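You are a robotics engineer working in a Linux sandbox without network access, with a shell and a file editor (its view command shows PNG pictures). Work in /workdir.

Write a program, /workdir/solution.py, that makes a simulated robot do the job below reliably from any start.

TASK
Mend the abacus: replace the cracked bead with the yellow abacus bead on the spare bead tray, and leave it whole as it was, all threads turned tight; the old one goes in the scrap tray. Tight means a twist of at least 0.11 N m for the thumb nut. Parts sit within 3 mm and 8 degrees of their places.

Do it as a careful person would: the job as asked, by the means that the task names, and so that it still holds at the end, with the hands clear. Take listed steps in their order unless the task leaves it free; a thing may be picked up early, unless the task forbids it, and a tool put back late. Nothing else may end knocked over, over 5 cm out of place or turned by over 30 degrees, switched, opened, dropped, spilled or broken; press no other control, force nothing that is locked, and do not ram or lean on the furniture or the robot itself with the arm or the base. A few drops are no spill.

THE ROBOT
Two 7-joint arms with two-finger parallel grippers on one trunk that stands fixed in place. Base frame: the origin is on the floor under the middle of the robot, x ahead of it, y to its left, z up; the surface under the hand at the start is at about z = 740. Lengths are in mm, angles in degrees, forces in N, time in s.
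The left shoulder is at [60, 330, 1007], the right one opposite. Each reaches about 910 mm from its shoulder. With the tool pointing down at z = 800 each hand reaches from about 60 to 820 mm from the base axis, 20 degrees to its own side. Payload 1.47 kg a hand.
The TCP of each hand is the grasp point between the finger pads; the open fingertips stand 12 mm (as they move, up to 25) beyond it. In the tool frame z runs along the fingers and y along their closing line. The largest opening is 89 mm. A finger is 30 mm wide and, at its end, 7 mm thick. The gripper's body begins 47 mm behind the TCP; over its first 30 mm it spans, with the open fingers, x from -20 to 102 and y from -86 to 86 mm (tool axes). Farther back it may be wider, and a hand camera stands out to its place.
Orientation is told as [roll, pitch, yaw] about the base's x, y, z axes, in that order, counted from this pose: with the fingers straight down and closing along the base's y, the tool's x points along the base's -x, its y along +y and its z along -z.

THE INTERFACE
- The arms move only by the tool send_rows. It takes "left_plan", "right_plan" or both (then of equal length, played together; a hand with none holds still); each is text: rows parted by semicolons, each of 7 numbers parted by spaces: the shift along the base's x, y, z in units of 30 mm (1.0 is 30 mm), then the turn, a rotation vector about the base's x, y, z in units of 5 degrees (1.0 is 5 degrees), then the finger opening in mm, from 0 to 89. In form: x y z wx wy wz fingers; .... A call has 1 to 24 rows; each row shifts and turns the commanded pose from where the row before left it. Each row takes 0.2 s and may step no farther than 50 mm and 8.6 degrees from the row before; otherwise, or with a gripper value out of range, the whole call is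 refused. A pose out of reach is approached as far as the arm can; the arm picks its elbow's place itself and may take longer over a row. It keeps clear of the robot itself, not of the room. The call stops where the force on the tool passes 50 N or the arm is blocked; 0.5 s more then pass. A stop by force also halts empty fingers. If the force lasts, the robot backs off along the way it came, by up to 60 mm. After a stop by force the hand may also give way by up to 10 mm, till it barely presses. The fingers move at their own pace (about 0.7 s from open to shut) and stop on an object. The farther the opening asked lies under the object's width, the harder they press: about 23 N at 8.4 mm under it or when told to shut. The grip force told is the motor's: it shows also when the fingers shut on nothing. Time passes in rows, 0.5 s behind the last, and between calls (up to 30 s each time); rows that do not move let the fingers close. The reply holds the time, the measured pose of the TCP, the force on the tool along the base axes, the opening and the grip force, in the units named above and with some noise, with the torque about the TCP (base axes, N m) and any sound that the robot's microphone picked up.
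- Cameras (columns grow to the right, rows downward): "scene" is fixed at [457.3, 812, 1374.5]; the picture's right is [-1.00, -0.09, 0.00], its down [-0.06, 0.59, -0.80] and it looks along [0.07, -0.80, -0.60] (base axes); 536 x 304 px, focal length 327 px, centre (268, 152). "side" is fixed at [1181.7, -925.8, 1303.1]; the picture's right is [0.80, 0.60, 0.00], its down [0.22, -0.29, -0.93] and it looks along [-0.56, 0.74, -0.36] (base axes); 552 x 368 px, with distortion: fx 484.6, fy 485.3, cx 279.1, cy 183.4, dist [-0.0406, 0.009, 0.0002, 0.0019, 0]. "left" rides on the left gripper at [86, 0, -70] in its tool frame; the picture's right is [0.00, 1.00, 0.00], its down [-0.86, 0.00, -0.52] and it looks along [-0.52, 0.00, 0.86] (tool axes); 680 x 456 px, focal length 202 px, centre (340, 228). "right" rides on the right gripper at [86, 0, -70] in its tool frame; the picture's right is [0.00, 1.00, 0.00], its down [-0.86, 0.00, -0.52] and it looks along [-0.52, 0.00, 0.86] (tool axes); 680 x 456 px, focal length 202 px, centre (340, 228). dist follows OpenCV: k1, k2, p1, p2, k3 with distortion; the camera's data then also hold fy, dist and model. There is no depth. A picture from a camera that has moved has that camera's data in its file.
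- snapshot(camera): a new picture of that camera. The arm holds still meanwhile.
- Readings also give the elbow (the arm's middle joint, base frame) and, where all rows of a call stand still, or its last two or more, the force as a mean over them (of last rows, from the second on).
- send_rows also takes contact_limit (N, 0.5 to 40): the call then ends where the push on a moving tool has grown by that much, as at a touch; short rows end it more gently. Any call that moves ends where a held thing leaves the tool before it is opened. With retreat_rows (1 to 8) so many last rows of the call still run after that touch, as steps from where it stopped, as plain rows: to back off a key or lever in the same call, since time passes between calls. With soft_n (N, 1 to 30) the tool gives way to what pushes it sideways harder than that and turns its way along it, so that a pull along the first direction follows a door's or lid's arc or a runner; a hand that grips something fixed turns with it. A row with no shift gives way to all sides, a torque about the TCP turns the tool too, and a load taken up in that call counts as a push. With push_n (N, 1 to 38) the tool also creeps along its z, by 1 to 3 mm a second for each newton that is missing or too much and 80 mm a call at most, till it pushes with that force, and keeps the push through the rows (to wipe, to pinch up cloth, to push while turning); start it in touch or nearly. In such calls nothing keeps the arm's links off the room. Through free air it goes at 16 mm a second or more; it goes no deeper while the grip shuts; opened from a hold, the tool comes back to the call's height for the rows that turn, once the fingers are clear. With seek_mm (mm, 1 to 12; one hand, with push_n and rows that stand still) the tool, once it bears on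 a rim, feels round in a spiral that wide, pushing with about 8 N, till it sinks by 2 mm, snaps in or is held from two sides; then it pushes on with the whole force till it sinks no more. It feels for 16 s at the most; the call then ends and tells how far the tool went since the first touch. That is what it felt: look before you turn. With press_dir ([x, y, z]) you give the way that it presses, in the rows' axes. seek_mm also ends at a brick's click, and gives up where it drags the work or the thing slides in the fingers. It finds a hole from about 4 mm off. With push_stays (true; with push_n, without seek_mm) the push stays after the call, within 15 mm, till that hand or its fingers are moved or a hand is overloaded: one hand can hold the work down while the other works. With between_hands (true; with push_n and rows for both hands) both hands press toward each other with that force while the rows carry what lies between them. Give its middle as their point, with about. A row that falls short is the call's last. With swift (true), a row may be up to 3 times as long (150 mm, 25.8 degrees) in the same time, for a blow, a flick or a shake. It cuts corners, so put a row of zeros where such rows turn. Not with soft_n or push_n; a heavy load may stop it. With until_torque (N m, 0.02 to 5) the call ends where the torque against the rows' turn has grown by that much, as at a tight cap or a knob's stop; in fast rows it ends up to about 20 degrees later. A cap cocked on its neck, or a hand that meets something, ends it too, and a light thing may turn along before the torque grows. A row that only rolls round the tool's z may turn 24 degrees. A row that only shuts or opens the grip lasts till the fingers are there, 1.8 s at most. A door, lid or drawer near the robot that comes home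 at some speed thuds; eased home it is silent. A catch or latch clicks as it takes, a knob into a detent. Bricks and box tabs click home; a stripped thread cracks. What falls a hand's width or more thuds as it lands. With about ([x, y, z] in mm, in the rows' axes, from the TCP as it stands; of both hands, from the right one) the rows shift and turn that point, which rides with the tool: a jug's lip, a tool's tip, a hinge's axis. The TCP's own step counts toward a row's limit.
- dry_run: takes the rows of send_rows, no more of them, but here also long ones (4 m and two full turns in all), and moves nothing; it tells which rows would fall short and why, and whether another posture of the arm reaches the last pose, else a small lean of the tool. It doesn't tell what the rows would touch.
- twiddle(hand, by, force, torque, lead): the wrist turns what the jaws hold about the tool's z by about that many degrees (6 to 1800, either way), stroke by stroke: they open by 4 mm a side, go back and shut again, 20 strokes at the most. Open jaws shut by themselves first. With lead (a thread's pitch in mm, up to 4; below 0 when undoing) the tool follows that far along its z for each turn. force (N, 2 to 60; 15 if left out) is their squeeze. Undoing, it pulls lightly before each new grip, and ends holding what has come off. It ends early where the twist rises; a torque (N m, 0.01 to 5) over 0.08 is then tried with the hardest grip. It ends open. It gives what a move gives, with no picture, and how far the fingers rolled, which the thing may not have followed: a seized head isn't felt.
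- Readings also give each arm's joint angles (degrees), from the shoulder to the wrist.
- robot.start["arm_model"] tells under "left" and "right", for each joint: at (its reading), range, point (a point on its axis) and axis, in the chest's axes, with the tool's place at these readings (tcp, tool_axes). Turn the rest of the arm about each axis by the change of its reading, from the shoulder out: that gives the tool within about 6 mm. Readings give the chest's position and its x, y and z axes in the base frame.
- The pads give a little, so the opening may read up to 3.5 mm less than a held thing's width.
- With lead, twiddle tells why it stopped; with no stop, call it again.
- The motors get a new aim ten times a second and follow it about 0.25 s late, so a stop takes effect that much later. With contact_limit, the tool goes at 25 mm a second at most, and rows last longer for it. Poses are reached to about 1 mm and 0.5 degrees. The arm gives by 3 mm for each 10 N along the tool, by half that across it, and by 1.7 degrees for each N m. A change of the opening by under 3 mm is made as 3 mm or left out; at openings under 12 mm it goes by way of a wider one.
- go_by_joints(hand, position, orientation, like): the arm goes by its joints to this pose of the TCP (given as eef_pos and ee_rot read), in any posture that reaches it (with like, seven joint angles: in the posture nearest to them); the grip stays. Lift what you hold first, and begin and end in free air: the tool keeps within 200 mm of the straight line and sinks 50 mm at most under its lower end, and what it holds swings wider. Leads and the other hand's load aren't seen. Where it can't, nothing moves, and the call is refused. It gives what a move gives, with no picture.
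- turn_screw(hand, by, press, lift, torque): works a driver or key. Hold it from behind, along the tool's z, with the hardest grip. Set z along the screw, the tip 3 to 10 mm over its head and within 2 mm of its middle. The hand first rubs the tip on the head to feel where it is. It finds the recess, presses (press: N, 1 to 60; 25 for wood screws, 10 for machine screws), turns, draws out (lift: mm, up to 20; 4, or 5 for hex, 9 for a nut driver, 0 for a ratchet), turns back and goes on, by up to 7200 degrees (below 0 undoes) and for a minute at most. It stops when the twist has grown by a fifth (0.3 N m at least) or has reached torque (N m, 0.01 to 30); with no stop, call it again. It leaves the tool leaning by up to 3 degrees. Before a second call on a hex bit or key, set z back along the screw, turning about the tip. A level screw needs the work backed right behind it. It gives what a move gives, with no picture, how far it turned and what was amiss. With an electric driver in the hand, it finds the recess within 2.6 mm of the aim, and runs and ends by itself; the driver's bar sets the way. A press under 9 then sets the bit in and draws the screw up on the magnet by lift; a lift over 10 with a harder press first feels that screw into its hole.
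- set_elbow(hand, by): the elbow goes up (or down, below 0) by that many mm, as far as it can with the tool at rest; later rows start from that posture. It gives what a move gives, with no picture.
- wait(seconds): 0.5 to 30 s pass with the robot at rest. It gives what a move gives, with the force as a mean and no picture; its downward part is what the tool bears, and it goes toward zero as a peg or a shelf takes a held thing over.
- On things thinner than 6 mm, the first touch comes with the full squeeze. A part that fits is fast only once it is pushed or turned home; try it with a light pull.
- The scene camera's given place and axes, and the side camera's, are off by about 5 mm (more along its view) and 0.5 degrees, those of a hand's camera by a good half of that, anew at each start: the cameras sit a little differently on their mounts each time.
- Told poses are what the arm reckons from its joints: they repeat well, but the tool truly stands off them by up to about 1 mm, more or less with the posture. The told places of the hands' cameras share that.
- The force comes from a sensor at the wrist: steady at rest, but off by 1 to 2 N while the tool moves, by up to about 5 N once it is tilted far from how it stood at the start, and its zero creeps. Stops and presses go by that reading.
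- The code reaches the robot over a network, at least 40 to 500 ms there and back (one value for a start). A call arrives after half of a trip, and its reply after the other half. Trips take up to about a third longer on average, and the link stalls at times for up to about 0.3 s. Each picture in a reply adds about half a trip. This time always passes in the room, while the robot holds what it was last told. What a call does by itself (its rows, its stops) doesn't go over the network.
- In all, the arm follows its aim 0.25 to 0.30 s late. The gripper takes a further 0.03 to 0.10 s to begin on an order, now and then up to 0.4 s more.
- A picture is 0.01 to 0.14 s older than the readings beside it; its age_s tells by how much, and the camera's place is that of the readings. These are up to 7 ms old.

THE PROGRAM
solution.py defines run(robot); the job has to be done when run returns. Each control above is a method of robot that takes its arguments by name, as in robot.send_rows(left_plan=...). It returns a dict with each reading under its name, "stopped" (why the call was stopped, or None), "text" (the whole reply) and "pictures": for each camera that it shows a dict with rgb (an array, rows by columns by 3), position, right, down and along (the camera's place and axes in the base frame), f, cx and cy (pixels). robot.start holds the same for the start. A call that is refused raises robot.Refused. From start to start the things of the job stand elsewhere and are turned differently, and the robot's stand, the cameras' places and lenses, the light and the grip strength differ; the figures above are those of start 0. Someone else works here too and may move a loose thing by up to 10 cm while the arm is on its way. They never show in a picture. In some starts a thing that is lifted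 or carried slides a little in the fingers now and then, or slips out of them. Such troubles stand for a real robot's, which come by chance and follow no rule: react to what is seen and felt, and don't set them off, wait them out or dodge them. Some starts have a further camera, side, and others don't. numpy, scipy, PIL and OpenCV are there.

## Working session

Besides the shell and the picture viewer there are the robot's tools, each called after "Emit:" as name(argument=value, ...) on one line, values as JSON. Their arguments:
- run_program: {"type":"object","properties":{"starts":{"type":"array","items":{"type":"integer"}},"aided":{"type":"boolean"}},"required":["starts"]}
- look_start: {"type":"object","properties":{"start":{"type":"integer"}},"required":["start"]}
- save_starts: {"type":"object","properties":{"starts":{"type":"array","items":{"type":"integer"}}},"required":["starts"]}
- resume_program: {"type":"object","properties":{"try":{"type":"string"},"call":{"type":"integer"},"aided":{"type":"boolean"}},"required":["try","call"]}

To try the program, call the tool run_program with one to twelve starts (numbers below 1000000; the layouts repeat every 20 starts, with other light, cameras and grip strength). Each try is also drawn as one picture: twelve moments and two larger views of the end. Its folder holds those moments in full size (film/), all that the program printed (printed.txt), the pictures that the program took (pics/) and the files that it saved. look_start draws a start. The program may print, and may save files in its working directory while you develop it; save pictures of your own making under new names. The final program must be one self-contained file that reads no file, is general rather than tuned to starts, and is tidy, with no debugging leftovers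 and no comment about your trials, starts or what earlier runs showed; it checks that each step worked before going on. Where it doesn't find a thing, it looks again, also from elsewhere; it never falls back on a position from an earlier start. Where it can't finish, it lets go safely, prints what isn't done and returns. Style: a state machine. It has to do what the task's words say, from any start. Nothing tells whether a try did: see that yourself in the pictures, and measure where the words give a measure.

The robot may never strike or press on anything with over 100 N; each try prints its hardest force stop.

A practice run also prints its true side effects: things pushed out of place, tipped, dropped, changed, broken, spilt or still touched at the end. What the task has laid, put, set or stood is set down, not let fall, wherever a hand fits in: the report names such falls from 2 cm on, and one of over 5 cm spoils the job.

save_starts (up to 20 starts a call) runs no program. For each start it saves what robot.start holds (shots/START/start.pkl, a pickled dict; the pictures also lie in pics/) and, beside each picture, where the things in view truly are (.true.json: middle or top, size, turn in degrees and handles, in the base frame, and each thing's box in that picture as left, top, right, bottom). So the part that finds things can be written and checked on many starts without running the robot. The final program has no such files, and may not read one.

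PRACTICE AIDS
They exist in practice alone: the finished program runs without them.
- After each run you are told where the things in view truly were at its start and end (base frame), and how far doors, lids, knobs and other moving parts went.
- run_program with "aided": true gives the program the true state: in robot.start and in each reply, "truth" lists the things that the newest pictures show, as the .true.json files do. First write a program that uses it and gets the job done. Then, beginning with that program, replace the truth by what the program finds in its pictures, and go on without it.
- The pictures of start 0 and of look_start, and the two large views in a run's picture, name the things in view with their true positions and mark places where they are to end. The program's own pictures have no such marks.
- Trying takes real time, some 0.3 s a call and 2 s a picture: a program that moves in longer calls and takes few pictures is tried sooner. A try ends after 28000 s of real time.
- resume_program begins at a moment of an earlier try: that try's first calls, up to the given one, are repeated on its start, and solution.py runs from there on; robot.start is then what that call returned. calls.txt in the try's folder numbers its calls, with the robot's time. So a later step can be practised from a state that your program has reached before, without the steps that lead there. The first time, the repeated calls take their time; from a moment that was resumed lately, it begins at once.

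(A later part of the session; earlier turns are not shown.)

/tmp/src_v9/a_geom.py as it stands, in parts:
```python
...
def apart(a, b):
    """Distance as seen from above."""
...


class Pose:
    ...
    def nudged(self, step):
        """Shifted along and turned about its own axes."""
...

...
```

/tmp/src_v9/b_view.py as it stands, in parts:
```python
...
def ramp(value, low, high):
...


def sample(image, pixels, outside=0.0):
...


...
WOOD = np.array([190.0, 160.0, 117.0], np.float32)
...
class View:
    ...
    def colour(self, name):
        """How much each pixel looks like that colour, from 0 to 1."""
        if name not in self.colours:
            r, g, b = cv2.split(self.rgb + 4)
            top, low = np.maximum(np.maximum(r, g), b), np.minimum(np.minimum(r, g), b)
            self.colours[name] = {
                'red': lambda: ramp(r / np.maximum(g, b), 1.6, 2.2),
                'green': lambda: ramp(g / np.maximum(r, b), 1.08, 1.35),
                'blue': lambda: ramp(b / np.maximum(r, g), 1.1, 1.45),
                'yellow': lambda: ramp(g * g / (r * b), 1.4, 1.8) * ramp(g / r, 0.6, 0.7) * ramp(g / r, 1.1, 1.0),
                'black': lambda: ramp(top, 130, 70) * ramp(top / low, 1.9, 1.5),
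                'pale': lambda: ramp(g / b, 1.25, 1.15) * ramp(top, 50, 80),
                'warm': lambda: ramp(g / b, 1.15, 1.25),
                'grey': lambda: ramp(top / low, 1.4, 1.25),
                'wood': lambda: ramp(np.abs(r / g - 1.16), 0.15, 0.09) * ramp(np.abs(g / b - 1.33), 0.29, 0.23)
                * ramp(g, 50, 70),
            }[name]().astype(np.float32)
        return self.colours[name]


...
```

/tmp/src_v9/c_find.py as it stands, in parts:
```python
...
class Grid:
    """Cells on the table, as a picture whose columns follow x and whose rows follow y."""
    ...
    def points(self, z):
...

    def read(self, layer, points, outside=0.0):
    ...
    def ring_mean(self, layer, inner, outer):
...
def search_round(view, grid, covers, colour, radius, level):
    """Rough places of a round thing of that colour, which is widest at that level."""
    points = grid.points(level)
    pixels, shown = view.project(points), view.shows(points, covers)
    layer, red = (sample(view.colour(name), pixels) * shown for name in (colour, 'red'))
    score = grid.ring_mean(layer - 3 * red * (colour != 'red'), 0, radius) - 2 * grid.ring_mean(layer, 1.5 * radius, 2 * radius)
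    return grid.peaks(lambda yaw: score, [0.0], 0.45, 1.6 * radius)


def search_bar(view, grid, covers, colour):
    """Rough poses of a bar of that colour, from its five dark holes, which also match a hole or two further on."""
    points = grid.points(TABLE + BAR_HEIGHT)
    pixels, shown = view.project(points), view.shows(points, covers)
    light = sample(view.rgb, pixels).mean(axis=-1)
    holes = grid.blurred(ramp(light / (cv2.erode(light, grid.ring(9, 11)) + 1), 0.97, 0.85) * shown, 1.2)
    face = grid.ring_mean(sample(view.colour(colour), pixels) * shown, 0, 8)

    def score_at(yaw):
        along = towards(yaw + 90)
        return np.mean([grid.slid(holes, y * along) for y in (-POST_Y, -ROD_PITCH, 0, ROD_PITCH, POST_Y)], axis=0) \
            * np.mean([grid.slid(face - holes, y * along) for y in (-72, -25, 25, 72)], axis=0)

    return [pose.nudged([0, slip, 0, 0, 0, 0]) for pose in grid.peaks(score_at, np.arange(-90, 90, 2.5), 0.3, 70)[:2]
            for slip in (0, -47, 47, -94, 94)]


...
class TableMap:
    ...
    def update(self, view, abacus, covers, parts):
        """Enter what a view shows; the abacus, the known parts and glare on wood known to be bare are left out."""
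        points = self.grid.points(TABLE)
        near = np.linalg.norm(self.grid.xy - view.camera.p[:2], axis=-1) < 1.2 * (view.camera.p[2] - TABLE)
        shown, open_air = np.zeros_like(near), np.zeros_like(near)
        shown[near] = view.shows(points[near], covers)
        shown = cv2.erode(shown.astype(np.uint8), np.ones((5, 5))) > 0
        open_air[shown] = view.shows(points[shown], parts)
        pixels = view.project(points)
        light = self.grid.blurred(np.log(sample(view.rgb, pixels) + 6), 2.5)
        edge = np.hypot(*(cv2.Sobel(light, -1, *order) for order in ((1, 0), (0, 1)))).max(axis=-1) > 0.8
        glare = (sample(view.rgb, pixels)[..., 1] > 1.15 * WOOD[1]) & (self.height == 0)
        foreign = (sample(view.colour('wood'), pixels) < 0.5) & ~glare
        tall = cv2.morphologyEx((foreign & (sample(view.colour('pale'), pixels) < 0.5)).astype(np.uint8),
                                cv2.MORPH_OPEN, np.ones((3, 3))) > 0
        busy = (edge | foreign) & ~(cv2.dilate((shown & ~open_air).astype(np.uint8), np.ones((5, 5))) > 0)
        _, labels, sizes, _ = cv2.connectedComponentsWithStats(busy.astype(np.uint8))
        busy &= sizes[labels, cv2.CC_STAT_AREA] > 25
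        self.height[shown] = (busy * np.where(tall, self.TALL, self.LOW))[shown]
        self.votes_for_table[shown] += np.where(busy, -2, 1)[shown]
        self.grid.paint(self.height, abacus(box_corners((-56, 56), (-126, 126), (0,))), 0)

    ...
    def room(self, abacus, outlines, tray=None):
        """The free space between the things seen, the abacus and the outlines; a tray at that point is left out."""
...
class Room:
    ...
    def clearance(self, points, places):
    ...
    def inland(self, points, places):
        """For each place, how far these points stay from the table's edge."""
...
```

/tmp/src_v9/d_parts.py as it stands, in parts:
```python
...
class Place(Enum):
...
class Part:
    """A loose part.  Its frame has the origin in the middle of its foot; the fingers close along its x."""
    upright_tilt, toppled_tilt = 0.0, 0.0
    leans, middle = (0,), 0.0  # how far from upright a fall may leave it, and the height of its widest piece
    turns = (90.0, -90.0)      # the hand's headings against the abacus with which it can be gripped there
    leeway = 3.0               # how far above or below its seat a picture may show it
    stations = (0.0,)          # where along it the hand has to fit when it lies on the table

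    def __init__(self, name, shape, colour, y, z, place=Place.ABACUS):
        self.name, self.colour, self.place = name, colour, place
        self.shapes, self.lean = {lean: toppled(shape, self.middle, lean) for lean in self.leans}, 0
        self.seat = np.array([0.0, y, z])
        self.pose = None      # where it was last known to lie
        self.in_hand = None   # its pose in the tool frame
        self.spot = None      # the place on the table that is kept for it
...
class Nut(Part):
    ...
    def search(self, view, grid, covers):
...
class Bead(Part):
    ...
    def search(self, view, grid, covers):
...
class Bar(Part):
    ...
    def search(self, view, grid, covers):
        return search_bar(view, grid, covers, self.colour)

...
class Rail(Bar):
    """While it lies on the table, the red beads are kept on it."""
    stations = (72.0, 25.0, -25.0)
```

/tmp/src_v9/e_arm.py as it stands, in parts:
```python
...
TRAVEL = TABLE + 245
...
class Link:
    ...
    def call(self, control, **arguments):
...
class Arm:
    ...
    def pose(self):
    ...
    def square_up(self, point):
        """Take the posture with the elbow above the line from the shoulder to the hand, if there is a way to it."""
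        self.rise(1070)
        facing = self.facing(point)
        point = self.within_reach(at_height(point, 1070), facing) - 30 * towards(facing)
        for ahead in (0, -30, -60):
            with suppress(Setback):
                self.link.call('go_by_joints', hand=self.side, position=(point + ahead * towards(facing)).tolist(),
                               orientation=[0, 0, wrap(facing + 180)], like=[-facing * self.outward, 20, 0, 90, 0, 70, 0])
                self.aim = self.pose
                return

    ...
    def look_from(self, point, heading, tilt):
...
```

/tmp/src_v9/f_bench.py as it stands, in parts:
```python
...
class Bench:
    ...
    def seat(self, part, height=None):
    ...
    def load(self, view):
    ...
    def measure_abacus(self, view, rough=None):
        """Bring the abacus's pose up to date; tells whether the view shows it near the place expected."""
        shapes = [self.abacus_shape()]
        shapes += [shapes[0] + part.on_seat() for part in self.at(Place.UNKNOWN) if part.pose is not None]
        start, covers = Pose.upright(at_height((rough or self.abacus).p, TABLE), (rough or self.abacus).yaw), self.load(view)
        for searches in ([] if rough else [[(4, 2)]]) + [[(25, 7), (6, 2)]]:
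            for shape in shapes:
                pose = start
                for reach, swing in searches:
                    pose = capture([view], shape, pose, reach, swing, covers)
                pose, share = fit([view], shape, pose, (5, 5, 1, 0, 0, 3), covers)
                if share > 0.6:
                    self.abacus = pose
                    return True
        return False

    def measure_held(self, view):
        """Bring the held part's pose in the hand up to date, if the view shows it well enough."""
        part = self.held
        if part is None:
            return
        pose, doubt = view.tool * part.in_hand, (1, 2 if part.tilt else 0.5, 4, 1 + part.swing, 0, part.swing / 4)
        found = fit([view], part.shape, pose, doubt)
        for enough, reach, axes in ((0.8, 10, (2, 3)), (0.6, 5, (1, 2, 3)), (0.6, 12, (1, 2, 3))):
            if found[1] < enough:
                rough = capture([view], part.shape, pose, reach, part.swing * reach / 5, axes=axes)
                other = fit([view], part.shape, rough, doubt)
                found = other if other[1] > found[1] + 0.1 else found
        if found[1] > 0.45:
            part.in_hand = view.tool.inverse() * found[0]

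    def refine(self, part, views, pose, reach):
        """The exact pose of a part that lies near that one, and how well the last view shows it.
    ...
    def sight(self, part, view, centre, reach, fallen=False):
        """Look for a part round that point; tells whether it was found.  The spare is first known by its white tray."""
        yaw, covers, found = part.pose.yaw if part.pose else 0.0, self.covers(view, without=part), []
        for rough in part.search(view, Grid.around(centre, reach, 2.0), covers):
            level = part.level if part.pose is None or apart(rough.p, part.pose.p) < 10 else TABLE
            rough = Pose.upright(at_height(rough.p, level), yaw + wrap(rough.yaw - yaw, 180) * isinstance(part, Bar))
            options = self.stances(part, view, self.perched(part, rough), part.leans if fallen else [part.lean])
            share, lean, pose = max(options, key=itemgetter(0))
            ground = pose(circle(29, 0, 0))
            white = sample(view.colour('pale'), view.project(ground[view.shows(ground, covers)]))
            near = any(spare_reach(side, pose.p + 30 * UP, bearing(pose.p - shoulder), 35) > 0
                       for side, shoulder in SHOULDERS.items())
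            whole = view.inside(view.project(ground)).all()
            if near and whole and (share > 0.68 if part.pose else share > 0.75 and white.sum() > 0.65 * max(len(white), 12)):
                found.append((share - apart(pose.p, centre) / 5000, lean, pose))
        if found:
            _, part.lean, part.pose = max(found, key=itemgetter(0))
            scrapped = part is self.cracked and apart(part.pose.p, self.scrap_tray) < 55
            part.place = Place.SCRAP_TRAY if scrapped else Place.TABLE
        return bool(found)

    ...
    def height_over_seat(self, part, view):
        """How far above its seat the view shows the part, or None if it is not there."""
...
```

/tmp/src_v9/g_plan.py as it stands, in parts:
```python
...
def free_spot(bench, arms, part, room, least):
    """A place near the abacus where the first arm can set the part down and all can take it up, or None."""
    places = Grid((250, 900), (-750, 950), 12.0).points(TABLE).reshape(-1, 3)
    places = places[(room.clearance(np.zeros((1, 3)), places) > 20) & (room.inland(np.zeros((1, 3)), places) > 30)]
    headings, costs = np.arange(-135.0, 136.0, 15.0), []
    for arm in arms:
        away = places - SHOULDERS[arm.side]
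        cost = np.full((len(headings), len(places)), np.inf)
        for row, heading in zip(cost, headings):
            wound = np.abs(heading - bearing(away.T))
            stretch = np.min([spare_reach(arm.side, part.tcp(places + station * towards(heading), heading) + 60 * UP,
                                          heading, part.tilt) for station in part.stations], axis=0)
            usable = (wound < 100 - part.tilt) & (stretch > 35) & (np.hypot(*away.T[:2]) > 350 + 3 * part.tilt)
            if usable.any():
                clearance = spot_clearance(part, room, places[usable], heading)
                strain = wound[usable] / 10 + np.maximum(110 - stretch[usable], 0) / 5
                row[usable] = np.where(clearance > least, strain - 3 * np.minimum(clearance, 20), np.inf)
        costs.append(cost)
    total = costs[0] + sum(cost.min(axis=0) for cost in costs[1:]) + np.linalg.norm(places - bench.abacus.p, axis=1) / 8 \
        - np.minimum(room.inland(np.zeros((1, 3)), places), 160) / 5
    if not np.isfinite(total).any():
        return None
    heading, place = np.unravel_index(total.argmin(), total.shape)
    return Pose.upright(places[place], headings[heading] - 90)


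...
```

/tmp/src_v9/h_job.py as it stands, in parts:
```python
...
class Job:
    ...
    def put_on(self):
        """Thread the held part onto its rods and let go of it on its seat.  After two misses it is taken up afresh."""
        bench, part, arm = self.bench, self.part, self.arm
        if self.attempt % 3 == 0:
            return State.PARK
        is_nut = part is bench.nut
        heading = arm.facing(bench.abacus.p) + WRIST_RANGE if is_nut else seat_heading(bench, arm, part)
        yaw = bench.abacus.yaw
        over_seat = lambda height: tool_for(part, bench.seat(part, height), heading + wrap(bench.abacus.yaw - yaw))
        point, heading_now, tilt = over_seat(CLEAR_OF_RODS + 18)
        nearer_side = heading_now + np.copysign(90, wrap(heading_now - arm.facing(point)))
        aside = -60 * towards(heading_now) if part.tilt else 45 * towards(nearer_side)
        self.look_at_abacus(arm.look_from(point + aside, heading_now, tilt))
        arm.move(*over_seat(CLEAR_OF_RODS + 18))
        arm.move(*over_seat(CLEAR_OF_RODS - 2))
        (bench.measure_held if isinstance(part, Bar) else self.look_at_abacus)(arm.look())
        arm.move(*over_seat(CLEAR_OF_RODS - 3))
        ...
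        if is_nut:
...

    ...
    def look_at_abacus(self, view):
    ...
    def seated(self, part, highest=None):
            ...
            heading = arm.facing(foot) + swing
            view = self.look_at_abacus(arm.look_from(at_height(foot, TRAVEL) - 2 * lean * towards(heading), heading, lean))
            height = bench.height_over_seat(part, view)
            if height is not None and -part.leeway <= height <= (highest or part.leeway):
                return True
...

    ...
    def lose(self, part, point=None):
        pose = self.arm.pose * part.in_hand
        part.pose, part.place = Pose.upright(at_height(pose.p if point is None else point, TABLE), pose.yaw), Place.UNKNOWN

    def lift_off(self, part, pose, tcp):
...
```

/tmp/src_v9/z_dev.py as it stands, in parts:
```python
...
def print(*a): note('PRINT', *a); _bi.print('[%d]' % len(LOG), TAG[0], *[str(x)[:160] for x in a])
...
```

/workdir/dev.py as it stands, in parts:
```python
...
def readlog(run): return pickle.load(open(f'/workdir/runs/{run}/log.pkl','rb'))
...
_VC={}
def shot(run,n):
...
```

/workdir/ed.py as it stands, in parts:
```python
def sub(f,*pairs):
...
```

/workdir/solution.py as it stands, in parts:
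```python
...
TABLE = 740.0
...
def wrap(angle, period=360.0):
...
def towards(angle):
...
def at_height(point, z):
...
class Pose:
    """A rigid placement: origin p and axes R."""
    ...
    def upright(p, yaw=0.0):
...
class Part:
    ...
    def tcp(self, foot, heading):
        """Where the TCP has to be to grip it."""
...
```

View /workdir/v/a.png

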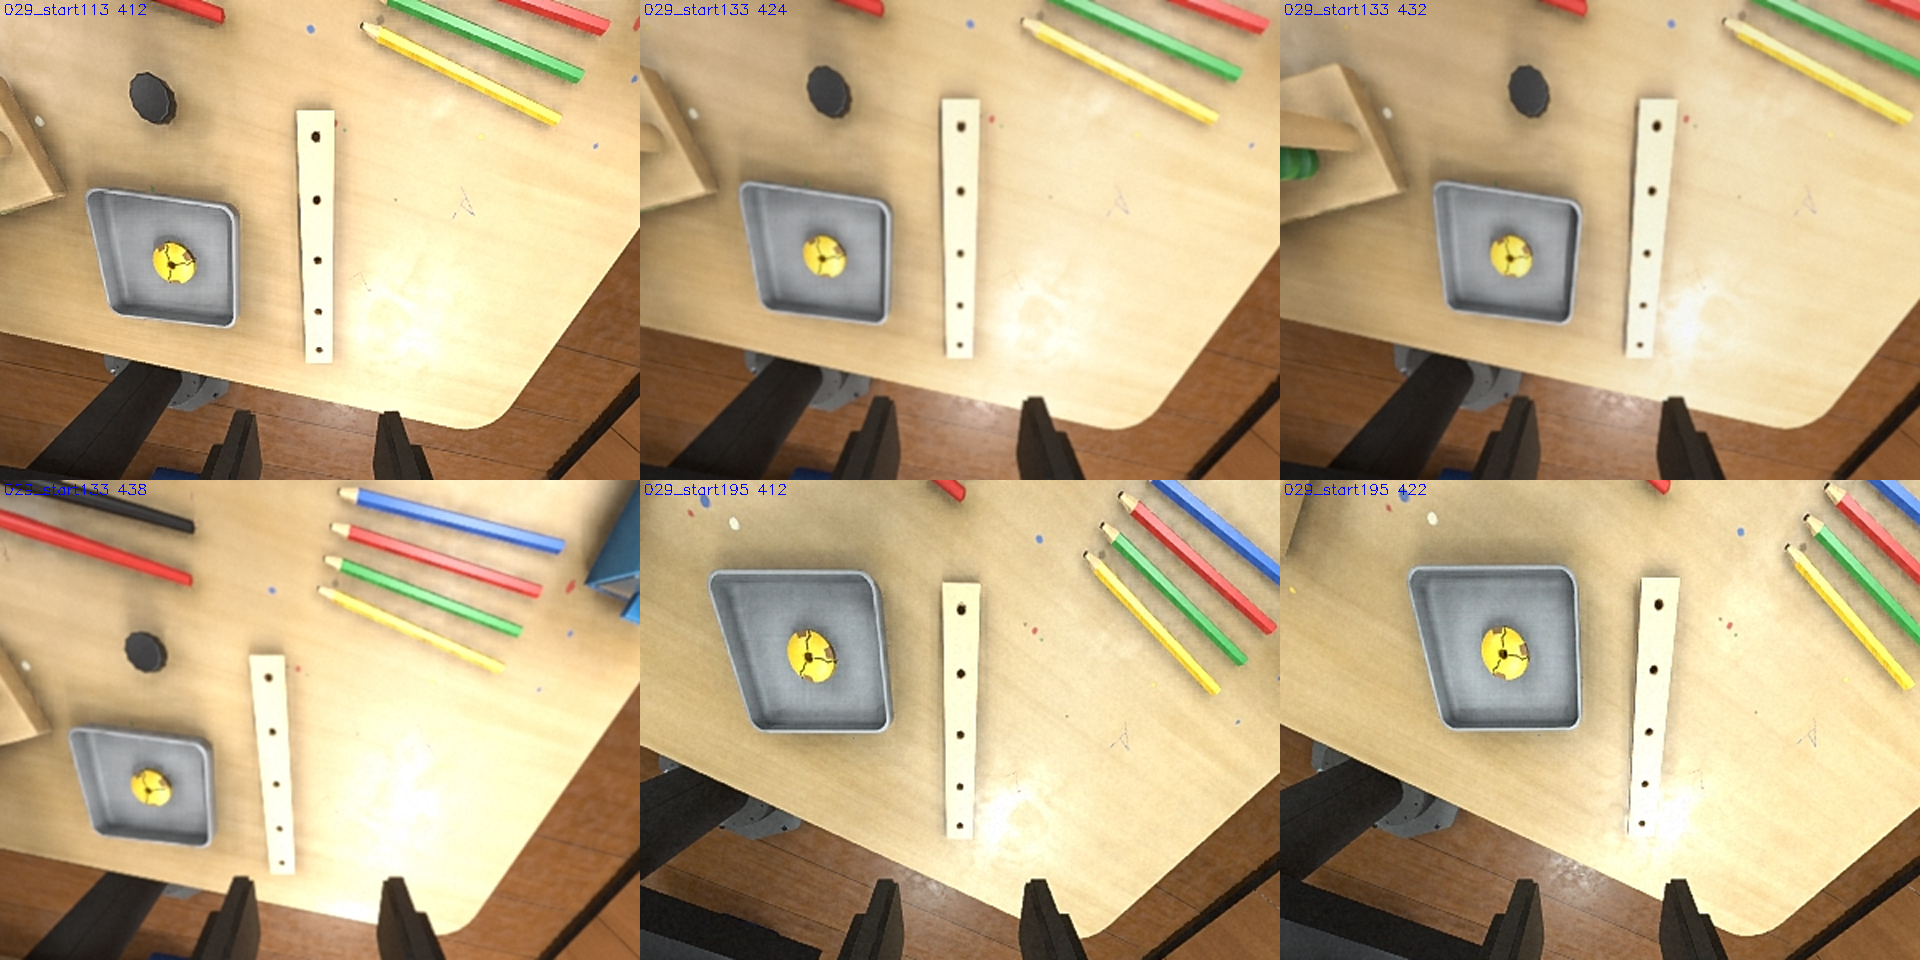

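```bash
cd /workdir && sed -n 120,275p src/b_view.py
```

```text
    return points[i] + share[:, None] * (points[i + 1] - points[i]), steps[i, ::-1] * [1, -1] / lengths[i, None]


class Edges:
    """The visible edge points of a placed model, and the picture's edges that run beside them."""
    STEP = 0.5

    def __init__(self, view, shape, pose, span, covers=()):
        self.view = view
        self.points, self.normals, owners = self.outline(shape, pose)
        eye, world = view.camera.p, pose(self.points)
        self.pixels = view.project(world)
        keep = view.inside(self.pixels, 4)
        others = list(covers) + ([(view.hand, view.tool)] if view.hand else [])
        for solids, placement in [(shape, pose)] + others:
            local = placement.inverse()
            for index, solid in enumerate(solids):
                margin = np.where(owners[keep] == index, -0.3, 0.6) if solids is shape else 1.5
                keep[keep] = ~hidden_by(solid.planes, local(eye), local(world[keep]), margin)
        self.points, self.normals, self.pixels = self.points[keep], self.normals[keep], self.pixels[keep]
        self.owners = owners[keep]
        self.offsets = np.arange(-span - 0.5, span + 0.6, self.STEP)
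        self.contrast, self.strength = self.profiles(np.array([str(solid.colour) for solid in shape])[self.owners])

    def outline(self, shape, pose):
        found = [(np.zeros((0, 3)), np.zeros((0, 2)), np.zeros(0, int))]
        for index, solid in enumerate(shape):
            lines = solid.lines
            if solid.colour:
                pixels = self.view.project(pose(solid.corners))
                hull = cv2.convexHull(pixels.astype(np.float32), returnPoints=False).ravel()
                lines = [solid.corners[np.append(hull, hull[0])]] if pixels.min() > -900 else []
            for line in lines:
                if len(line) == 2:
                    line = np.linspace(line[0], line[1], 12)
                pixels = self.view.project(pose(line))
                seen = pixels[:, 0] > -900
                if seen.sum() > 1:
                    points, normals = along_line(line[seen], pixels[seen])
                    found.append((points, normals, np.full(len(points), index)))
        return (np.concatenate(column) for column in zip(*found))

    def profiles(self, colours):
        """The contrast across each edge point, and how much it speaks for the model's edge (0 to 1)."""
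        tangents = self.normals[:, ::-1] * [1, -1]
        across = lambda offsets: self.pixels[:, None] + offsets[:, None] * self.normals[:, None]
        slope = sum(sample(self.view.rgb, across(self.offsets + 0.5) + side * tangents[:, None])
                    - sample(self.view.rgb, across(self.offsets - 0.5) + side * tangents[:, None])
                    for side in (-1, 0, 1)) / 3
        contrast = np.linalg.norm(slope, axis=-1) * self.view.inside(across(self.offsets), 2)
        strength = contrast ** 2 / (contrast ** 2 + 8.0 ** 2)
        for name in set(colours) - {'any', 'None'}:
            mine, image = colours == name, self.view.colour(name)
            drop = sample(image, across(self.offsets - 2)[mine]) - sample(image, across(self.offsets + 2)[mine])
            strength[mine] *= ramp(drop, 0.1, 0.4)
        return contrast, strength

    def moved(self, pose, camera=None):
        """How far the edge points lie off their first places, across the edges, with the model at pose."""
        return ((self.view.project(pose(self.points), camera) - self.pixels) * self.normals).sum(axis=1)

    @cached_property
    def peaks(self):
        """Offsets and strengths of the ridges of contrast."""
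        left, mid, right = self.contrast[:, :-2], self.contrast[:, 1:-1], self.contrast[:, 2:]
        ridge = (mid >= left) & (mid > right)
        shift = 0.5 * (right - left) / np.where(ridge, 2 * mid - left - right, 1e9)
        sharp = mid / np.maximum(self.contrast.max(axis=1, keepdims=True), 1e-6)
        return self.offsets[1:-1] + self.STEP * shift, self.strength[:, 1:-1] * ridge * np.sqrt(sharp)

    def nearest(self, moved, width):
        """The likeliest picture edge for each point: how far off it lies, and its weight."""
        offsets, strength = self.peaks
        miss = offsets - moved[:, None]
        weight = strength / (1 + (miss / width) ** 2) ** 2
        best = np.arange(len(moved)), weight.argmax(axis=1)
        return miss[best], weight[best]

    def agreement(self):
        """For each point, whether the picture has an edge there."""
        miss, weight = self.nearest(np.zeros(len(self.points)), 1.0)
        return (np.abs(miss) < 1.0) & (weight > 0.12)


def capture(views, shape, pose, reach, swing, covers=(), axes=(0, 1, 5)):
    """The best of all poses within reach (mm, along the first axes) and swing (degrees, about the last) of this one."""
    radius = max(np.abs(solid.corners[:, :2]).max() for solid in shape)
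    steps = [np.linspace(-reach, reach, 21)] * (len(axes) - 1) + [np.linspace(-swing, swing, 13 if swing else 1)]
    grid = np.stack(np.meshgrid(*steps), -1).reshape(-1, len(axes))
    score = np.zeros(len(grid))
    for view in views:
        scale = view.focal[0] / max(np.linalg.norm(view.camera.p - pose.p) - 150, 90)
        edges = Edges(view, shape, pose, int(min(30, 3 + scale * (reach + radius * np.radians(swing)))), covers)
        rates = np.array([edges.moved(pose.nudged(np.eye(6)[axis])) for axis in axes])
        offsets, strength = edges.peaks
        if not len(offsets):
            continue
        spread = max(1.5, scale * reach / 10) / Edges.STEP
        ridges = cv2.GaussianBlur(strength.astype(np.float32), (0, 0), spread, sigmaY=1e-3)
        bins = np.rint((grid @ rates - edges.offsets[1]) / Edges.STEP).astype(int)
        score += ridges[np.arange(len(ridges)), np.clip(bins, 0, ridges.shape[1] - 1)].sum(axis=1)
    return pose.nudged(grid[score.argmax()] @ np.eye(6)[list(axes)]) if score.any() else pose


def settle(edge_sets, place, doubt, start=None, widths=(2.0, 1.5, 1.0, 0.7, 0.5, 0.5)):
    """Robust least squares over the edge points.  place(values, view) gives the model's pose and the camera's;
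    doubt is the spread that the values are expected to have round zero."""
    values = np.zeros(len(doubt)) if start is None else np.array(start, float)
    free = np.flatnonzero(doubt)
    for width in widths:
        normal, gradient = np.diag(4.0 / doubt[free] ** 2), -4.0 * values[free] / doubt[free] ** 2
        for edges in edge_sets:
            moved = edges.moved(*place(values, edges.view))
            rates = np.array([edges.moved(*place(values + 0.01 * np.eye(len(values))[axis], edges.view)) - moved
                              for axis in free]) / 0.01
            miss, weight = edges.nearest(moved, width)
            normal += (rates * weight) @ rates.T
            gradient += (rates * weight) @ miss
        values[free] += np.linalg.solve(normal, gradient)
    return values


def fit(views, shape, pose, doubt, covers=()):
    """Refine a pose that is nearly right.  Also tells what share of the model's edges the pictures show."""
    values, doubt = np.zeros(6), np.array(doubt, float)
    for span in (5, 3):
        edge_sets = [Edges(view, shape, pose.nudged(values), span, covers) for view in views]
        values = settle(edge_sets, lambda step, view: (pose.nudged(step), None), doubt, values)
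    pose = pose.nudged(values)
    return pose, support(views, shape, pose, covers)


def support(views, shape, pose, covers=()):
    agree = np.concatenate([Edges(view, shape, pose, 2, covers).agreement() for view in views])
    return agree.sum() / max(len(agree), 8)


def calibrate(views, shape, pose):
    """Find how a hand's camera sits on its mount, from several views of one thing.  None if they disagree."""
    own = [fit([view], shape, capture([view], shape, pose, 8, 3), (5, 5, 3, 1, 1, 3)) for view in views]
    edge_sets = [Edges(view, shape, found, 2) for view, (found, share) in zip(views, own) if share > 0.5]
    if len(edge_sets) < 4:
        return None
    place = lambda values, view: (pose.nudged(values[:6]), view.told.nudged(values[6:]))
    doubt = np.array([20, 20, 1, 0, 0, 10, 4, 4, 4, 0.6, 0.6, 0.6])
    values = settle(edge_sets, place, doubt, widths=(20, 10, 5, 3, 2, 1, 0.7))
    for _ in range(2):
        for view in views:
            view.mount = values[6:]
        values = settle([Edges(view, shape, pose.nudged(values[:6]), 3) for view in views], place, doubt, values)
    pose = pose.nudged(values[:6])
    if min(support([view], shape, pose) for view in views) < 0.5:
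        return None
    return values[6:], pose
```

```bash
cd /workdir && cat > t35.py <<'E'
import glob,re,numpy as np
np.set_printoptions(precision=1,suppress=True)
bars=[]
for f in sorted(glob.glob('runs/02[789]*/notes.txt')+glob.glob('runs/018*/notes.txt')):
    seq=[];tag='';best={}
    for l in open(f):
        n=int(l[1:].split()[0])
        if '==' in l:
            tag=l.split('== ')[1].split(' wall')[0]
            if tag.startswith(('take_off','pick_up','unscrew')): seq.append(None)
        m=re.search(r'measure_held \[(.*?)\] \[(.*?)\] bite (\S+) s(\S+)',l)
        if m: seq.append((n,tag,np.array(m[1].split(),float),float(m[4])))
        m=re.search(r'refine (top rail|beam) .* s(\S+)',l)
        if m and tag.startswith('pick_up'): best[n,m[1]]=max(best.get((n,m[1]),0),float(m[2]))
    bars+=[(v,f[5:17],k) for k,v in best.items()]
    for i,s in enumerate(seq):
        if s and s[3]<0.65:
            a=seq[i-1]; b=seq[i+1] if i+1<len(seq) else None
            d=None if a is None else s[2]-a[2]
            if d is None or np.abs(d).max()>1.5: print(f[5:17],s[0],s[1][:22],'s%.2f'%s[3],s[2],'jump',d,'prev',a and a[3],'next',b and (b[2],b[3]))
print(len(bars),sorted(bars)[:14])
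E
python3 t35.py | cut -c1-900
```

```text
018_start80/ 218 take_off:cracked bead  s0.50 [-13.6  -0.3  27.4] jump None prev None next (array([-14.1,  -0. ,  26.5]), 0.73)
018_start83/ 90 park:thumb nut left s0.52 [ 1.  -0.3 30.3] jump None prev None next None
018_start83/ 231 take_off:cracked bead  s0.40 [-14.   -0.6  27. ] jump None prev None next (array([-14.4,  -0.7,  27.6]), 0.7)
018_start86/ 219 take_off:cracked bead  s0.42 [-12.8  -0.3  27.3] jump None prev None next (array([-13.2,  -0.3,  27.5]), 0.67)
018_start88/ 219 take_off:cracked bead  s0.50 [-13.8  -0.3  26.4] jump None prev None next (array([-13.7,  -0. ,  26.9]), 0.73)
018_start96/ 219 take_off:cracked bead  s0.51 [-13.    0.   27.5] jump None prev None next (array([-13. ,   0.4,  27.2]), 0.69)
018_start97/ 219 take_off:cracked bead  s0.47 [-12.5  -0.6  26.6] jump None prev None next (array([-11.8,  -0.4,  26.6]), 0.73)
027_start100 216 take_off:cracked bead  s0.48 [-13.3  -0.4  27.9] jump None prev None next (array([-12.8,  -0.8,  27.9]), 0.69)
027_start101 242 take_off:cracked bead  s0.60 [-12.5  -0.3  27.5] jump None prev None next (array([-12.5,  -0.4,  26.9]), 0.63)
027_start102 239 take_off:cracked bead  s0.44 [-13.9   0.8  25.9] jump None prev None next (array([-13.5,   1. ,  25.7]), 0.76)
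027_start103 234 take_off:cracked bead  s0.46 [-12.4  -0.   26. ] jump None prev None next (array([-12.9,  -0.1,  25.8]), 0.67)
027_start104 217 take_off:cracked bead  s0.40 [-15.2   0.3  28.2] jump None prev None next (array([-15.3,   0.6,  27.5]), 0.7)
027_start105 218 take_off:cracked bead  s0.40 [-13.3  -0.5  26.5] jump None prev None next (array([-13.8,   0.4,  26.6]), 0.73)
027_start106 219 take_off:cracked bead  s0.48 [-13.1   0.3  26.7] jump None prev None next (array([-12.7,   0.4,  27. ]), 0.71)
027_start107 125 take_off:first red bea s0.44 [-0.2 -0.  20.3] jump None prev None next (array([ 2.3, -0.3, 18.3]), 0.68)
027_start107 221 take_off:cracked bead  s0.40 [-13.2  -0.6  27.1] jump None prev None next (array([-12.8,  -0.5,  26.8]), 0.72)
027_start108 219 take_off:cracked bead  s0.40 [-13.1   0.5  26.7] jump None prev None next (array([-13. ,   0.8,  27.2]), 0.67)
027_start109 215 take_off:cracked bead  s0.48 [-14.2  -0.7  27. ] jump None prev None next (array([-14.4,  -0.8,  26. ]), 0.73)
027_start110 221 take_off:cracked bead  s0.42 [-12.8  -0.4  27.1] jump None prev None next (array([-13.2,  -0.5,  26.6]), 0.69)
027_start111 256 take_off:cracked bead  s0.52 [-13.7   0.   27.5] jump None prev None next (array([-13.6,   0.6,  27.9]), 0.7)
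028_start112 76 park:thumb nut left s0.64 [-1.4 -0.2 32.9] jump None prev None next None
028_start112 238 take_off:cracked bead  s0.52 [-13.5  -0.3  26.4] jump None prev None next (array([-12.9,  -0.8,  26.4]), 0.73)
028_start114 75 park:thumb nut left s0.62 [-0.2  0.2 33.2] jump None prev None next None
028_start115 146 take_off:first red bea s0.41 [ 0.1 -0.4 19.1] jump None prev None next (array([ 0.1,  0.1, 18.2]), 1.0)
028_start116 216 take_off:cracked bead  s0.59 [-13.1  -0.6  27.4] jump None prev None next (array([-13.4,  -0.3,  27.3]), 0.7)
028_start117 219 take_off:cracked bead  s0.44 [-12.7  -0.3  26.2] jump None prev None next (array([-12.9,   0.3,  26.7]), 0.73)
028_start118 243 take_off:cracked bead  s0.35 [-14.3  -0.8  27.5] jump None prev None next (array([-13.7,  -1. ,  26.4]), 0.7)
028_start119 219 take_off:cracked bead  s0.61 [-12.8  -0.1  27.3] jump None prev None next (array([-13.7,  -0.1,  27.9]), 0.69)
028_start120 217 take_off:cracked bead  s0.57 [-12.8  -0.4  26.9] jump None prev None next (array([-12.9,  -0.5,  26.8]), 0.7)
028_start122 240 take_off:cracked bead  s0.46 [-12.7  -0.5  27.3] jump None prev None next (array([-11.9,  -0.2,  27.3]), 0.67)
028_start123 232 take_off:cracked bead  s0.50 [-13.   -0.1  26.9] jump None prev None next (array([-12.7,  -0.2,  27.1]), 0.72)
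029_start113 144 take_off:first red bea s0.64 [ 0.   0.4 19.3] jump None prev None next (array([ 0. ,  0.6, 16.5]), 0.65)
029_start113 240 take_off:cracked bead  s0.48 [-12.4   0.6  27.4] jump None prev None next (array([-11.6,   0.5,  27.7]), 0.59)
029_start113 399 put_on:first red bead  s0.31 [ 0.4  0.6 13. ] jump [ 0.   0.4 -2.5] prev 1.0 next None
029_start115 143 take_off:first red bea s0.38 [-0.2 -0.5 18.9] jump None prev None next (array([-0.2, -0.6, 18.4]), 0.98)
029_start115 238 take_off:cracked bead  s0.46 [-11.9   0.3  26.9] jump None prev None next (array([-12. ,  -0.1,  26.7]), 0.65)
029_start133 253 take_off:cracked bead  s0.62 [-13.4  -0.9  27.3] jump None prev None next (array([-13. ,  -0.8,  26.7]), 0.58)
029_start135 124 park:top rail right s0.51 [ 0.   1.3 24.7] jump [ 0.1  1.6 -1.3] prev 0.91 next None
029_start135 240 take_off:cracked bead  s0.58 [-13.    0.8  27.6] jump None prev None next (array([-13.5,   1.2,  27.2]), 0.72)
029_start153 237 take_off:cracked bead  s0.62 [-13.    0.6  26.8] jump None prev None next (array([-12.4,   0.4,  26.8]), 0.73)
029_start155 242 take_off:cracked bead  s0.55 [-12.1   0.   26.6] jump None prev None next (array([-11.9,   0.3,  27. ]), 0.64)
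029_start173 143 take_off:first red bea s0.62 [-0.7 -0.6 19.7] jump None prev None next (array([-0.7, -0.3, 18.2]), 0.97)
029_start173 238 take_off:cracked bead  s0.60 [-13.5  -0.3  26.5] jump None prev None next (array([-12.9,   0.1,  26.1]), 0.7)
029_start175 145 take_off:first red bea s0.62 [-0.4 -0.4 19.1] jump None prev None next (array([-0.3, -0.1, 20. ]), 0.98)
029_start175 240 take_off:cracked bead  s0.46 [-13.4  -0.   27.5] jump None prev None next (array([-13.1,   0.4,  27.3]), 0.56)
029_start193 125 park:top rail right s0.54 [-0.1 -0.6 19.7] jump [ 0.   0.7 -6.8] prev 0.98 next None
029_start193 220 park:beam right s0.55 [-0.1 -0.7 20.3] jump [ 0.1  0.6 -5.1] prev 0.91 next None
029_start193 242 take_off:cracked bead  s0.56 [-13.3   0.3  25.9] jump None prev None next (array([-13.,   0.,  26.]), 0.64)
029_start195 241 take_off:cracked bead  s0.63 [-13.1  -0.6  26.7] jump None prev None next (array([-12.9,  -0.8,  26.9]), 0.71)
029_start213 143 take_off:first red bea s0.44 [-0.8 -0.4 18.9] jump None prev None next (array([-0.8, -0.4, 18.9]), 0.34)
029_start213 239 take_off:cracked bead  s0.52 [-12.8   0.3  28.3] jump None prev None next (array([-12.2,   0.5,  27. ]), 0.61)
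029_start213 403 put_on:first red bead  s0.50 [ 5.1  0.7 12.8] jump [ 4.8 -0.1 -3.9] prev 0.39 next (array([ 1.1, -0.2, 15.6]), 0.93)
029_start215 240 take_off:cracked bead  s0.57 [-13.    0.8  27.5] jump None prev None next (array([-12.1,   1. ,  26.6]), 0.66)
256 [(0.76, '028_start123', (291, 'beam')), (0.78, '027_start103', (284, 'beam')), (0.78, '027_start104', (266, 'beam')), (0.78, '028_start120', (266, 'beam')), (0.78, '029_start135', (289, 'beam')), (0.79, '028_start120', (286, 'beam')), (0.79, '028_start123', (294, 'beam')), (0.8, '027_start111', (307, 'beam')), (0.8, '029_start133', (309, 'beam')), (0.8, '029_start213', (295, 'beam')), (0.81, '018_start80/', (267, 'beam')), (0.81, '018_start86/', (268, 'beam')), (0.81, '027_start101', (295, 'beam')), (0.81, '028_start114', (268, 'beam'))]
```

```bash
cd /workdir && cat > /tmp/e.py <<'E'
from ed import *
sub('b_view.py', """                'grey': lambda: ramp(top / low, 1.4, 1.25),
""", """                'grey': lambda: ramp(top / low, 1.4, 1.25),
                'bright': lambda: ramp(g / WOOD[1], 1.1, 1.2),
""")
sub('c_find.py', """    face = grid.ring_mean(sample(view.colour(colour), pixels) * shown, 0, 8)
""", """    face = grid.ring_mean(sample(np.maximum(view.colour(colour), view.colour('bright')), pixels) * shown, 0, 8)
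""")
sub('c_find.py', """    \"\"\"Rough poses of a bar of that colour, from its five dark holes, which also match a hole or two further on.\"\"\"
""", """    \"\"\"Rough poses of a bar of that colour or in glare, from its five holes, which also match a hole or two further on.\"\"\"
""")
sub('c_find.py', "glare = (sample(view.rgb, pixels)[..., 1] > 1.15 * WOOD[1]) & (self.height == 0)", "glare = (sample(view.colour('bright'), pixels) > 0.5) & (self.height == 0)")
sub('d_parts.py', """    stations = (0.0,)          # where""", """    least_share = 0.68         # how much of its edges a picture has to show
    stations = (0.0,)          # where""")
sub('d_parts.py', "return search_bar(view, grid, covers, self.colour)", "return search_bar(view, grid, covers, self.colour) + [self.pose]")
sub('d_parts.py', "    stations = (72.0, 25.0, -25.0)", "    stations, least_share = (72.0, 25.0, -25.0), 0.8")
sub('f_bench.py', """            if near and whole and (share > 0.68 if part.pose else share > 0.75 and white.sum() > 0.65 * max(len(white), 12)):
""", """            on_tray = share > 0.75 and white.sum() > 0.65 * max(len(white), 12)
            if near and whole and (share > part.least_share if part.pose else on_tray):
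""")
sub('f_bench.py', """        if found[1] > 0.45:
            part.in_hand""", """        unlikely = np.linalg.norm((found[0].p - pose.p).clip(min=(-np.inf, -np.inf, 0)))
        if found[1] > np.interp(unlikely, (1.5, 4), (0.45, 0.62)):
            part.in_hand""")
sub('f_bench.py', """        \"\"\"Bring the held part's pose in the hand up to date, if the view shows it well enough.\"\"\"
""", """        \"\"\"Bring the held part's pose in the hand up to date; any change but a slide downward has to show clearly.\"\"\"
""")
E
PYTHONPATH=. python3 /tmp/e.py && cat > t36.py <<'E'
from dev import *
import dev
# every bar look in pick_up/locate: search alone (known pose spoiled), compare with the true one (best later pose)
bad=0;cnt=0;lo={}
for d in sorted(glob.glob('runs/029*')+glob.glob('runs/028*')):
    run=d[5:]; L=readlog(run)
    for name,attr in (('top rail','rail'),('beam','beam')):
        ns=[n+1 for n,k in enumerate(L) if k['control']=='snapshot' and k['tag'] in ('pick_up:'+name,'locate:'+name)]
        if not ns: continue
        views=[(n,*shot(run,n)) for n in ns]
        held=[b for n,v,b in views if getattr(b,attr).place is Place.HAND]
        if not held: continue
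        truth=getattr(held[-1],attr).pose; out=[]
        for n,v,b in views:
            p=getattr(b,attr)
            if v.tool.p[2]<975 or p.place is Place.HAND: continue
            p.pose=truth.nudged([60,35,0,0,0,0]); p.place=Place.UNKNOWN
            ok=b.sight(p,v,truth.p,125); e=apart(p.pose.p,truth.p) if ok else -1; cnt+=1
            if ok and e<4: lo[attr]=min(lo.get(attr,1),b.refine(p,[v],p.pose,6)[1])
            else: print(run,n,name,ok,'%.0f'%e,flush=True)
    dev._VC.clear()
print(cnt,lo)
E
time python3 t36.py
```

```text
028_start117 267 beam True 93
028_start120 403 top rail True 15
028_start123 278 beam True 99
74 {'rail': np.float64(0.9040404040404041), 'beam': np.float64(0.7551020408163265)}
real	0m39.419s
user	1m10.018s
sys	0m0.340s
```

```bash
cd /workdir && cat src/[a-y]_*.py > /tmp/final.py && python3 - <<'E'
import ast,re,collections
s=open('/tmp/final.py').read(); t=ast.parse(s)
for i,l in enumerate(s.split('\n'),1):
    if len(l)>120: print(i,len(l),l.strip()[:110])
words=collections.Counter(re.findall(r'[A-Za-z_]\w*',s))
defs=set()
for n in ast.walk(t):
    if isinstance(n,(ast.FunctionDef,ast.ClassDef)): defs.add(n.name)
    if isinstance(n,ast.Name) and isinstance(n.ctx,ast.Store): defs.add(n.id)
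    if isinstance(n,ast.Attribute) and isinstance(n.ctx,ast.Store): defs.add(n.attr)
    if isinstance(n,ast.alias): defs.add(n.asname or n.name)
print('once:',[d for d in defs if words[d]<2])
for f in ast.walk(t):
    if isinstance(f,ast.FunctionDef):
        st={n.id for n in ast.walk(f) if isinstance(n,ast.Name) and isinstance(n.ctx,ast.Store)}|{a.arg for a in f.args.args}
        ld={n.id for n in ast.walk(f) if isinstance(n,ast.Name) and isinstance(n.ctx,ast.Load)}
        if st-ld-{'_','self'}: print(f.name,st-ld-{'_','self'})
print([l for l in s.split('\n') if re.search(r'truth|open\(|debug|start \d|trial',l)])
E
```

```text
548 128 score = grid.ring_mean(layer - 3 * red * (colour != 'red'), 0, radius) - 2 * grid.ring_mean(layer, 1.5 * radiu
553 122 """Rough poses of a bar of that colour or in glare, from its five holes, which also match a hole or two furthe
1015 122 orientation=[0, 0, wrap(facing + 180)], like=[-facing * self.outward, 20, 0, 90, 0, 70, 0])
1107 125 start, covers = Pose.upright(at_height((rough or self.abacus).p, TABLE), (rough or self.abacus).yaw), self.loa
1262 122 total = costs[0] + sum(cost.min(axis=0) for cost in costs[1:]) + np.linalg.norm(places - bench.abacus.p, axis=
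1752 123 view = self.look_at_abacus(arm.look_from(at_height(foot, TRAVEL) - 2 * lean * towards(heading), heading, lean)
1784 121 """A place to set the part down; if the chart shows none, the table is looked over again for the next attempt.
1803 126 grip = lambda height: (part.tcp(bench.seat(part, height), heading), heading + wrap(bench.abacus.yaw - yaw), pa
1824 123 part.pose, part.place = Pose.upright(at_height(pose.p if point is None else point, TABLE), pose.yaw), Place.UN
once: ['__mul__', 'give_up', 'fetch_closer', 'put_back', 'locate', 'screw_down', '__call__', 'take_off', 'pick_up', 'put_on', 'unscrew', 'perch', 'stand_up', 'survey', 'find_abacus']
[]
```

```bash
cd /workdir && cat > /tmp/e.py <<'E'
from ed import *
sub('c_find.py', """    score = grid.ring_mean(layer - 3 * red * (colour != 'red'), 0, radius) - 2 * grid.ring_mean(layer, 1.5 * radius, 2 * radius)
""", """    score = grid.ring_mean(layer - 3 * red * (colour != 'red'), 0, radius) \\
        - 2 * grid.ring_mean(layer, 1.5 * radius, 2 * radius)
""")
sub('c_find.py', "from its five holes, which also match a hole or two further on.", "from its five holes, which also match a hole or two off.")
sub('e_arm.py', """        for ahead in (0, -30, -60):
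            with suppress(Setback):
                self.link.call('go_by_joints', hand=self.side, position=(point + ahead * towards(facing)).tolist(),
                               orientation=[0, 0, wrap(facing + 180)], like=[-facing * self.outward, 20, 0, 90, 0, 70, 0])
""", """        posture = [-facing * self.outward, 20, 0, 90, 0, 70, 0]
        for ahead in (0, -30, -60):
            with suppress(Setback):
                self.link.call('go_by_joints', hand=self.side, position=(point + ahead * towards(facing)).tolist(),
                               orientation=[0, 0, wrap(facing + 180)], like=posture)
""")
sub('f_bench.py', """        start, covers = Pose.upright(at_height((rough or self.abacus).p, TABLE), (rough or self.abacus).yaw), self.load(view)
""", """        expected = rough or self.abacus
        start, covers = Pose.upright(at_height(expected.p, TABLE), expected.yaw), self.load(view)
""")
sub('g_plan.py', """    total = costs[0] + sum(cost.min(axis=0) for cost in costs[1:]) + np.linalg.norm(places - bench.abacus.p, axis=1) / 8 \\
        - np.minimum(room.inland(np.zeros((1, 3)), places), 160) / 5
""", """    total = costs[0] + sum(cost.min(axis=0) for cost in costs[1:]) \\
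        + np.linalg.norm(places - bench.abacus.p, axis=1) / 8 - np.minimum(room.inland(middle, places), 160) / 5
""")
sub('g_plan.py', """    places = Grid((250, 900), (-750, 950), 12.0).points(TABLE).reshape(-1, 3)
    places = places[(room.clearance(np.zeros((1, 3)), places) > 20) & (room.inland(np.zeros((1, 3)), places) > 30)]
""", """    places, middle = Grid((250, 900), (-750, 950), 12.0).points(TABLE).reshape(-1, 3), np.zeros((1, 3))
    places = places[(room.clearance(middle, places) > 20) & (room.inland(middle, places) > 30)]
""")
sub('h_job.py', """            view = self.look_at_abacus(arm.look_from(at_height(foot, TRAVEL) - 2 * lean * towards(heading), heading, lean))
            height = bench.height_over_seat(part, view)
""", """            view = arm.look_from(at_height(foot, TRAVEL) - 2 * lean * towards(heading), heading, lean)
            height = bench.height_over_seat(part, self.look_at_abacus(view))
""")
sub('h_job.py', "the table is looked over again for the next attempt.", "the table is looked over for the next attempt.")
sub('h_job.py', """        yaw = bench.abacus.yaw
        grip = lambda height: (part.tcp(bench.seat(part, height), heading), heading + wrap(bench.abacus.yaw - yaw), part.tilt)
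""", """        yaw = bench.abacus.yaw

        def grip(height):
            return part.tcp(bench.seat(part, height), heading), heading + wrap(bench.abacus.yaw - yaw), part.tilt

""")
sub('h_job.py', """        part.pose, part.place = Pose.upright(at_height(pose.p if point is None else point, TABLE), pose.yaw), Place.UNKNOWN
""", """        part.pose = Pose.upright(at_height(pose.p if point is None else point, TABLE), pose.yaw)
        part.place = Place.UNKNOWN
""")
E
PYTHONPATH=. python3 /tmp/e.py && cat src/[a-y]_*.py | awk 'length>120' ; sh mk.sh x0.py && python3 -c "import ast;ast.parse(open('solution.py').read())" && rm -rf /tmp/src_v10 && cp -r src /tmp/src_v10 && python3 t32.py | head -3
```

```text
start100 top  (646,222) h44 reach 81 clr 19 inl 212 d 234 | beam (502,42) h-90 reach 192 clr 16 inl 68 d 141 | thum (586,282) h-15 reach 191 clr 19 inl 152 d 297
start101 top  (682,186) h75 reach 76 clr 23 inl 200 d 195 | beam (634,522) h15 reach 115 clr 20 inl 152 d 509 | thum (622,258) h0 reach 153 clr 20 inl 140 d 245
start102 top  (598,342) h0 reach 110 clr 27 inl 164 d 438 | beam (598,438) h15 reach 171 clr 24 inl 164 d 534 | thum (622,90) h75 reach 109 clr 24 inl 188 d 192
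Traceback (most recent call last):
  File "/workdir/t32.py", line 23, in <module>
    print(run[4:],' | '.join(out),flush=True); dev._VC.clear()
    ~~~~~^^^^^^^^^^^^^^^^^^^^^^^^^^^^^^^^^^^^
BrokenPipeError: [Errno 32] Broken pipe
Exception ignored on flushing sys.stdout:
BrokenPipeError: [Errno 32] Broken pipe
```

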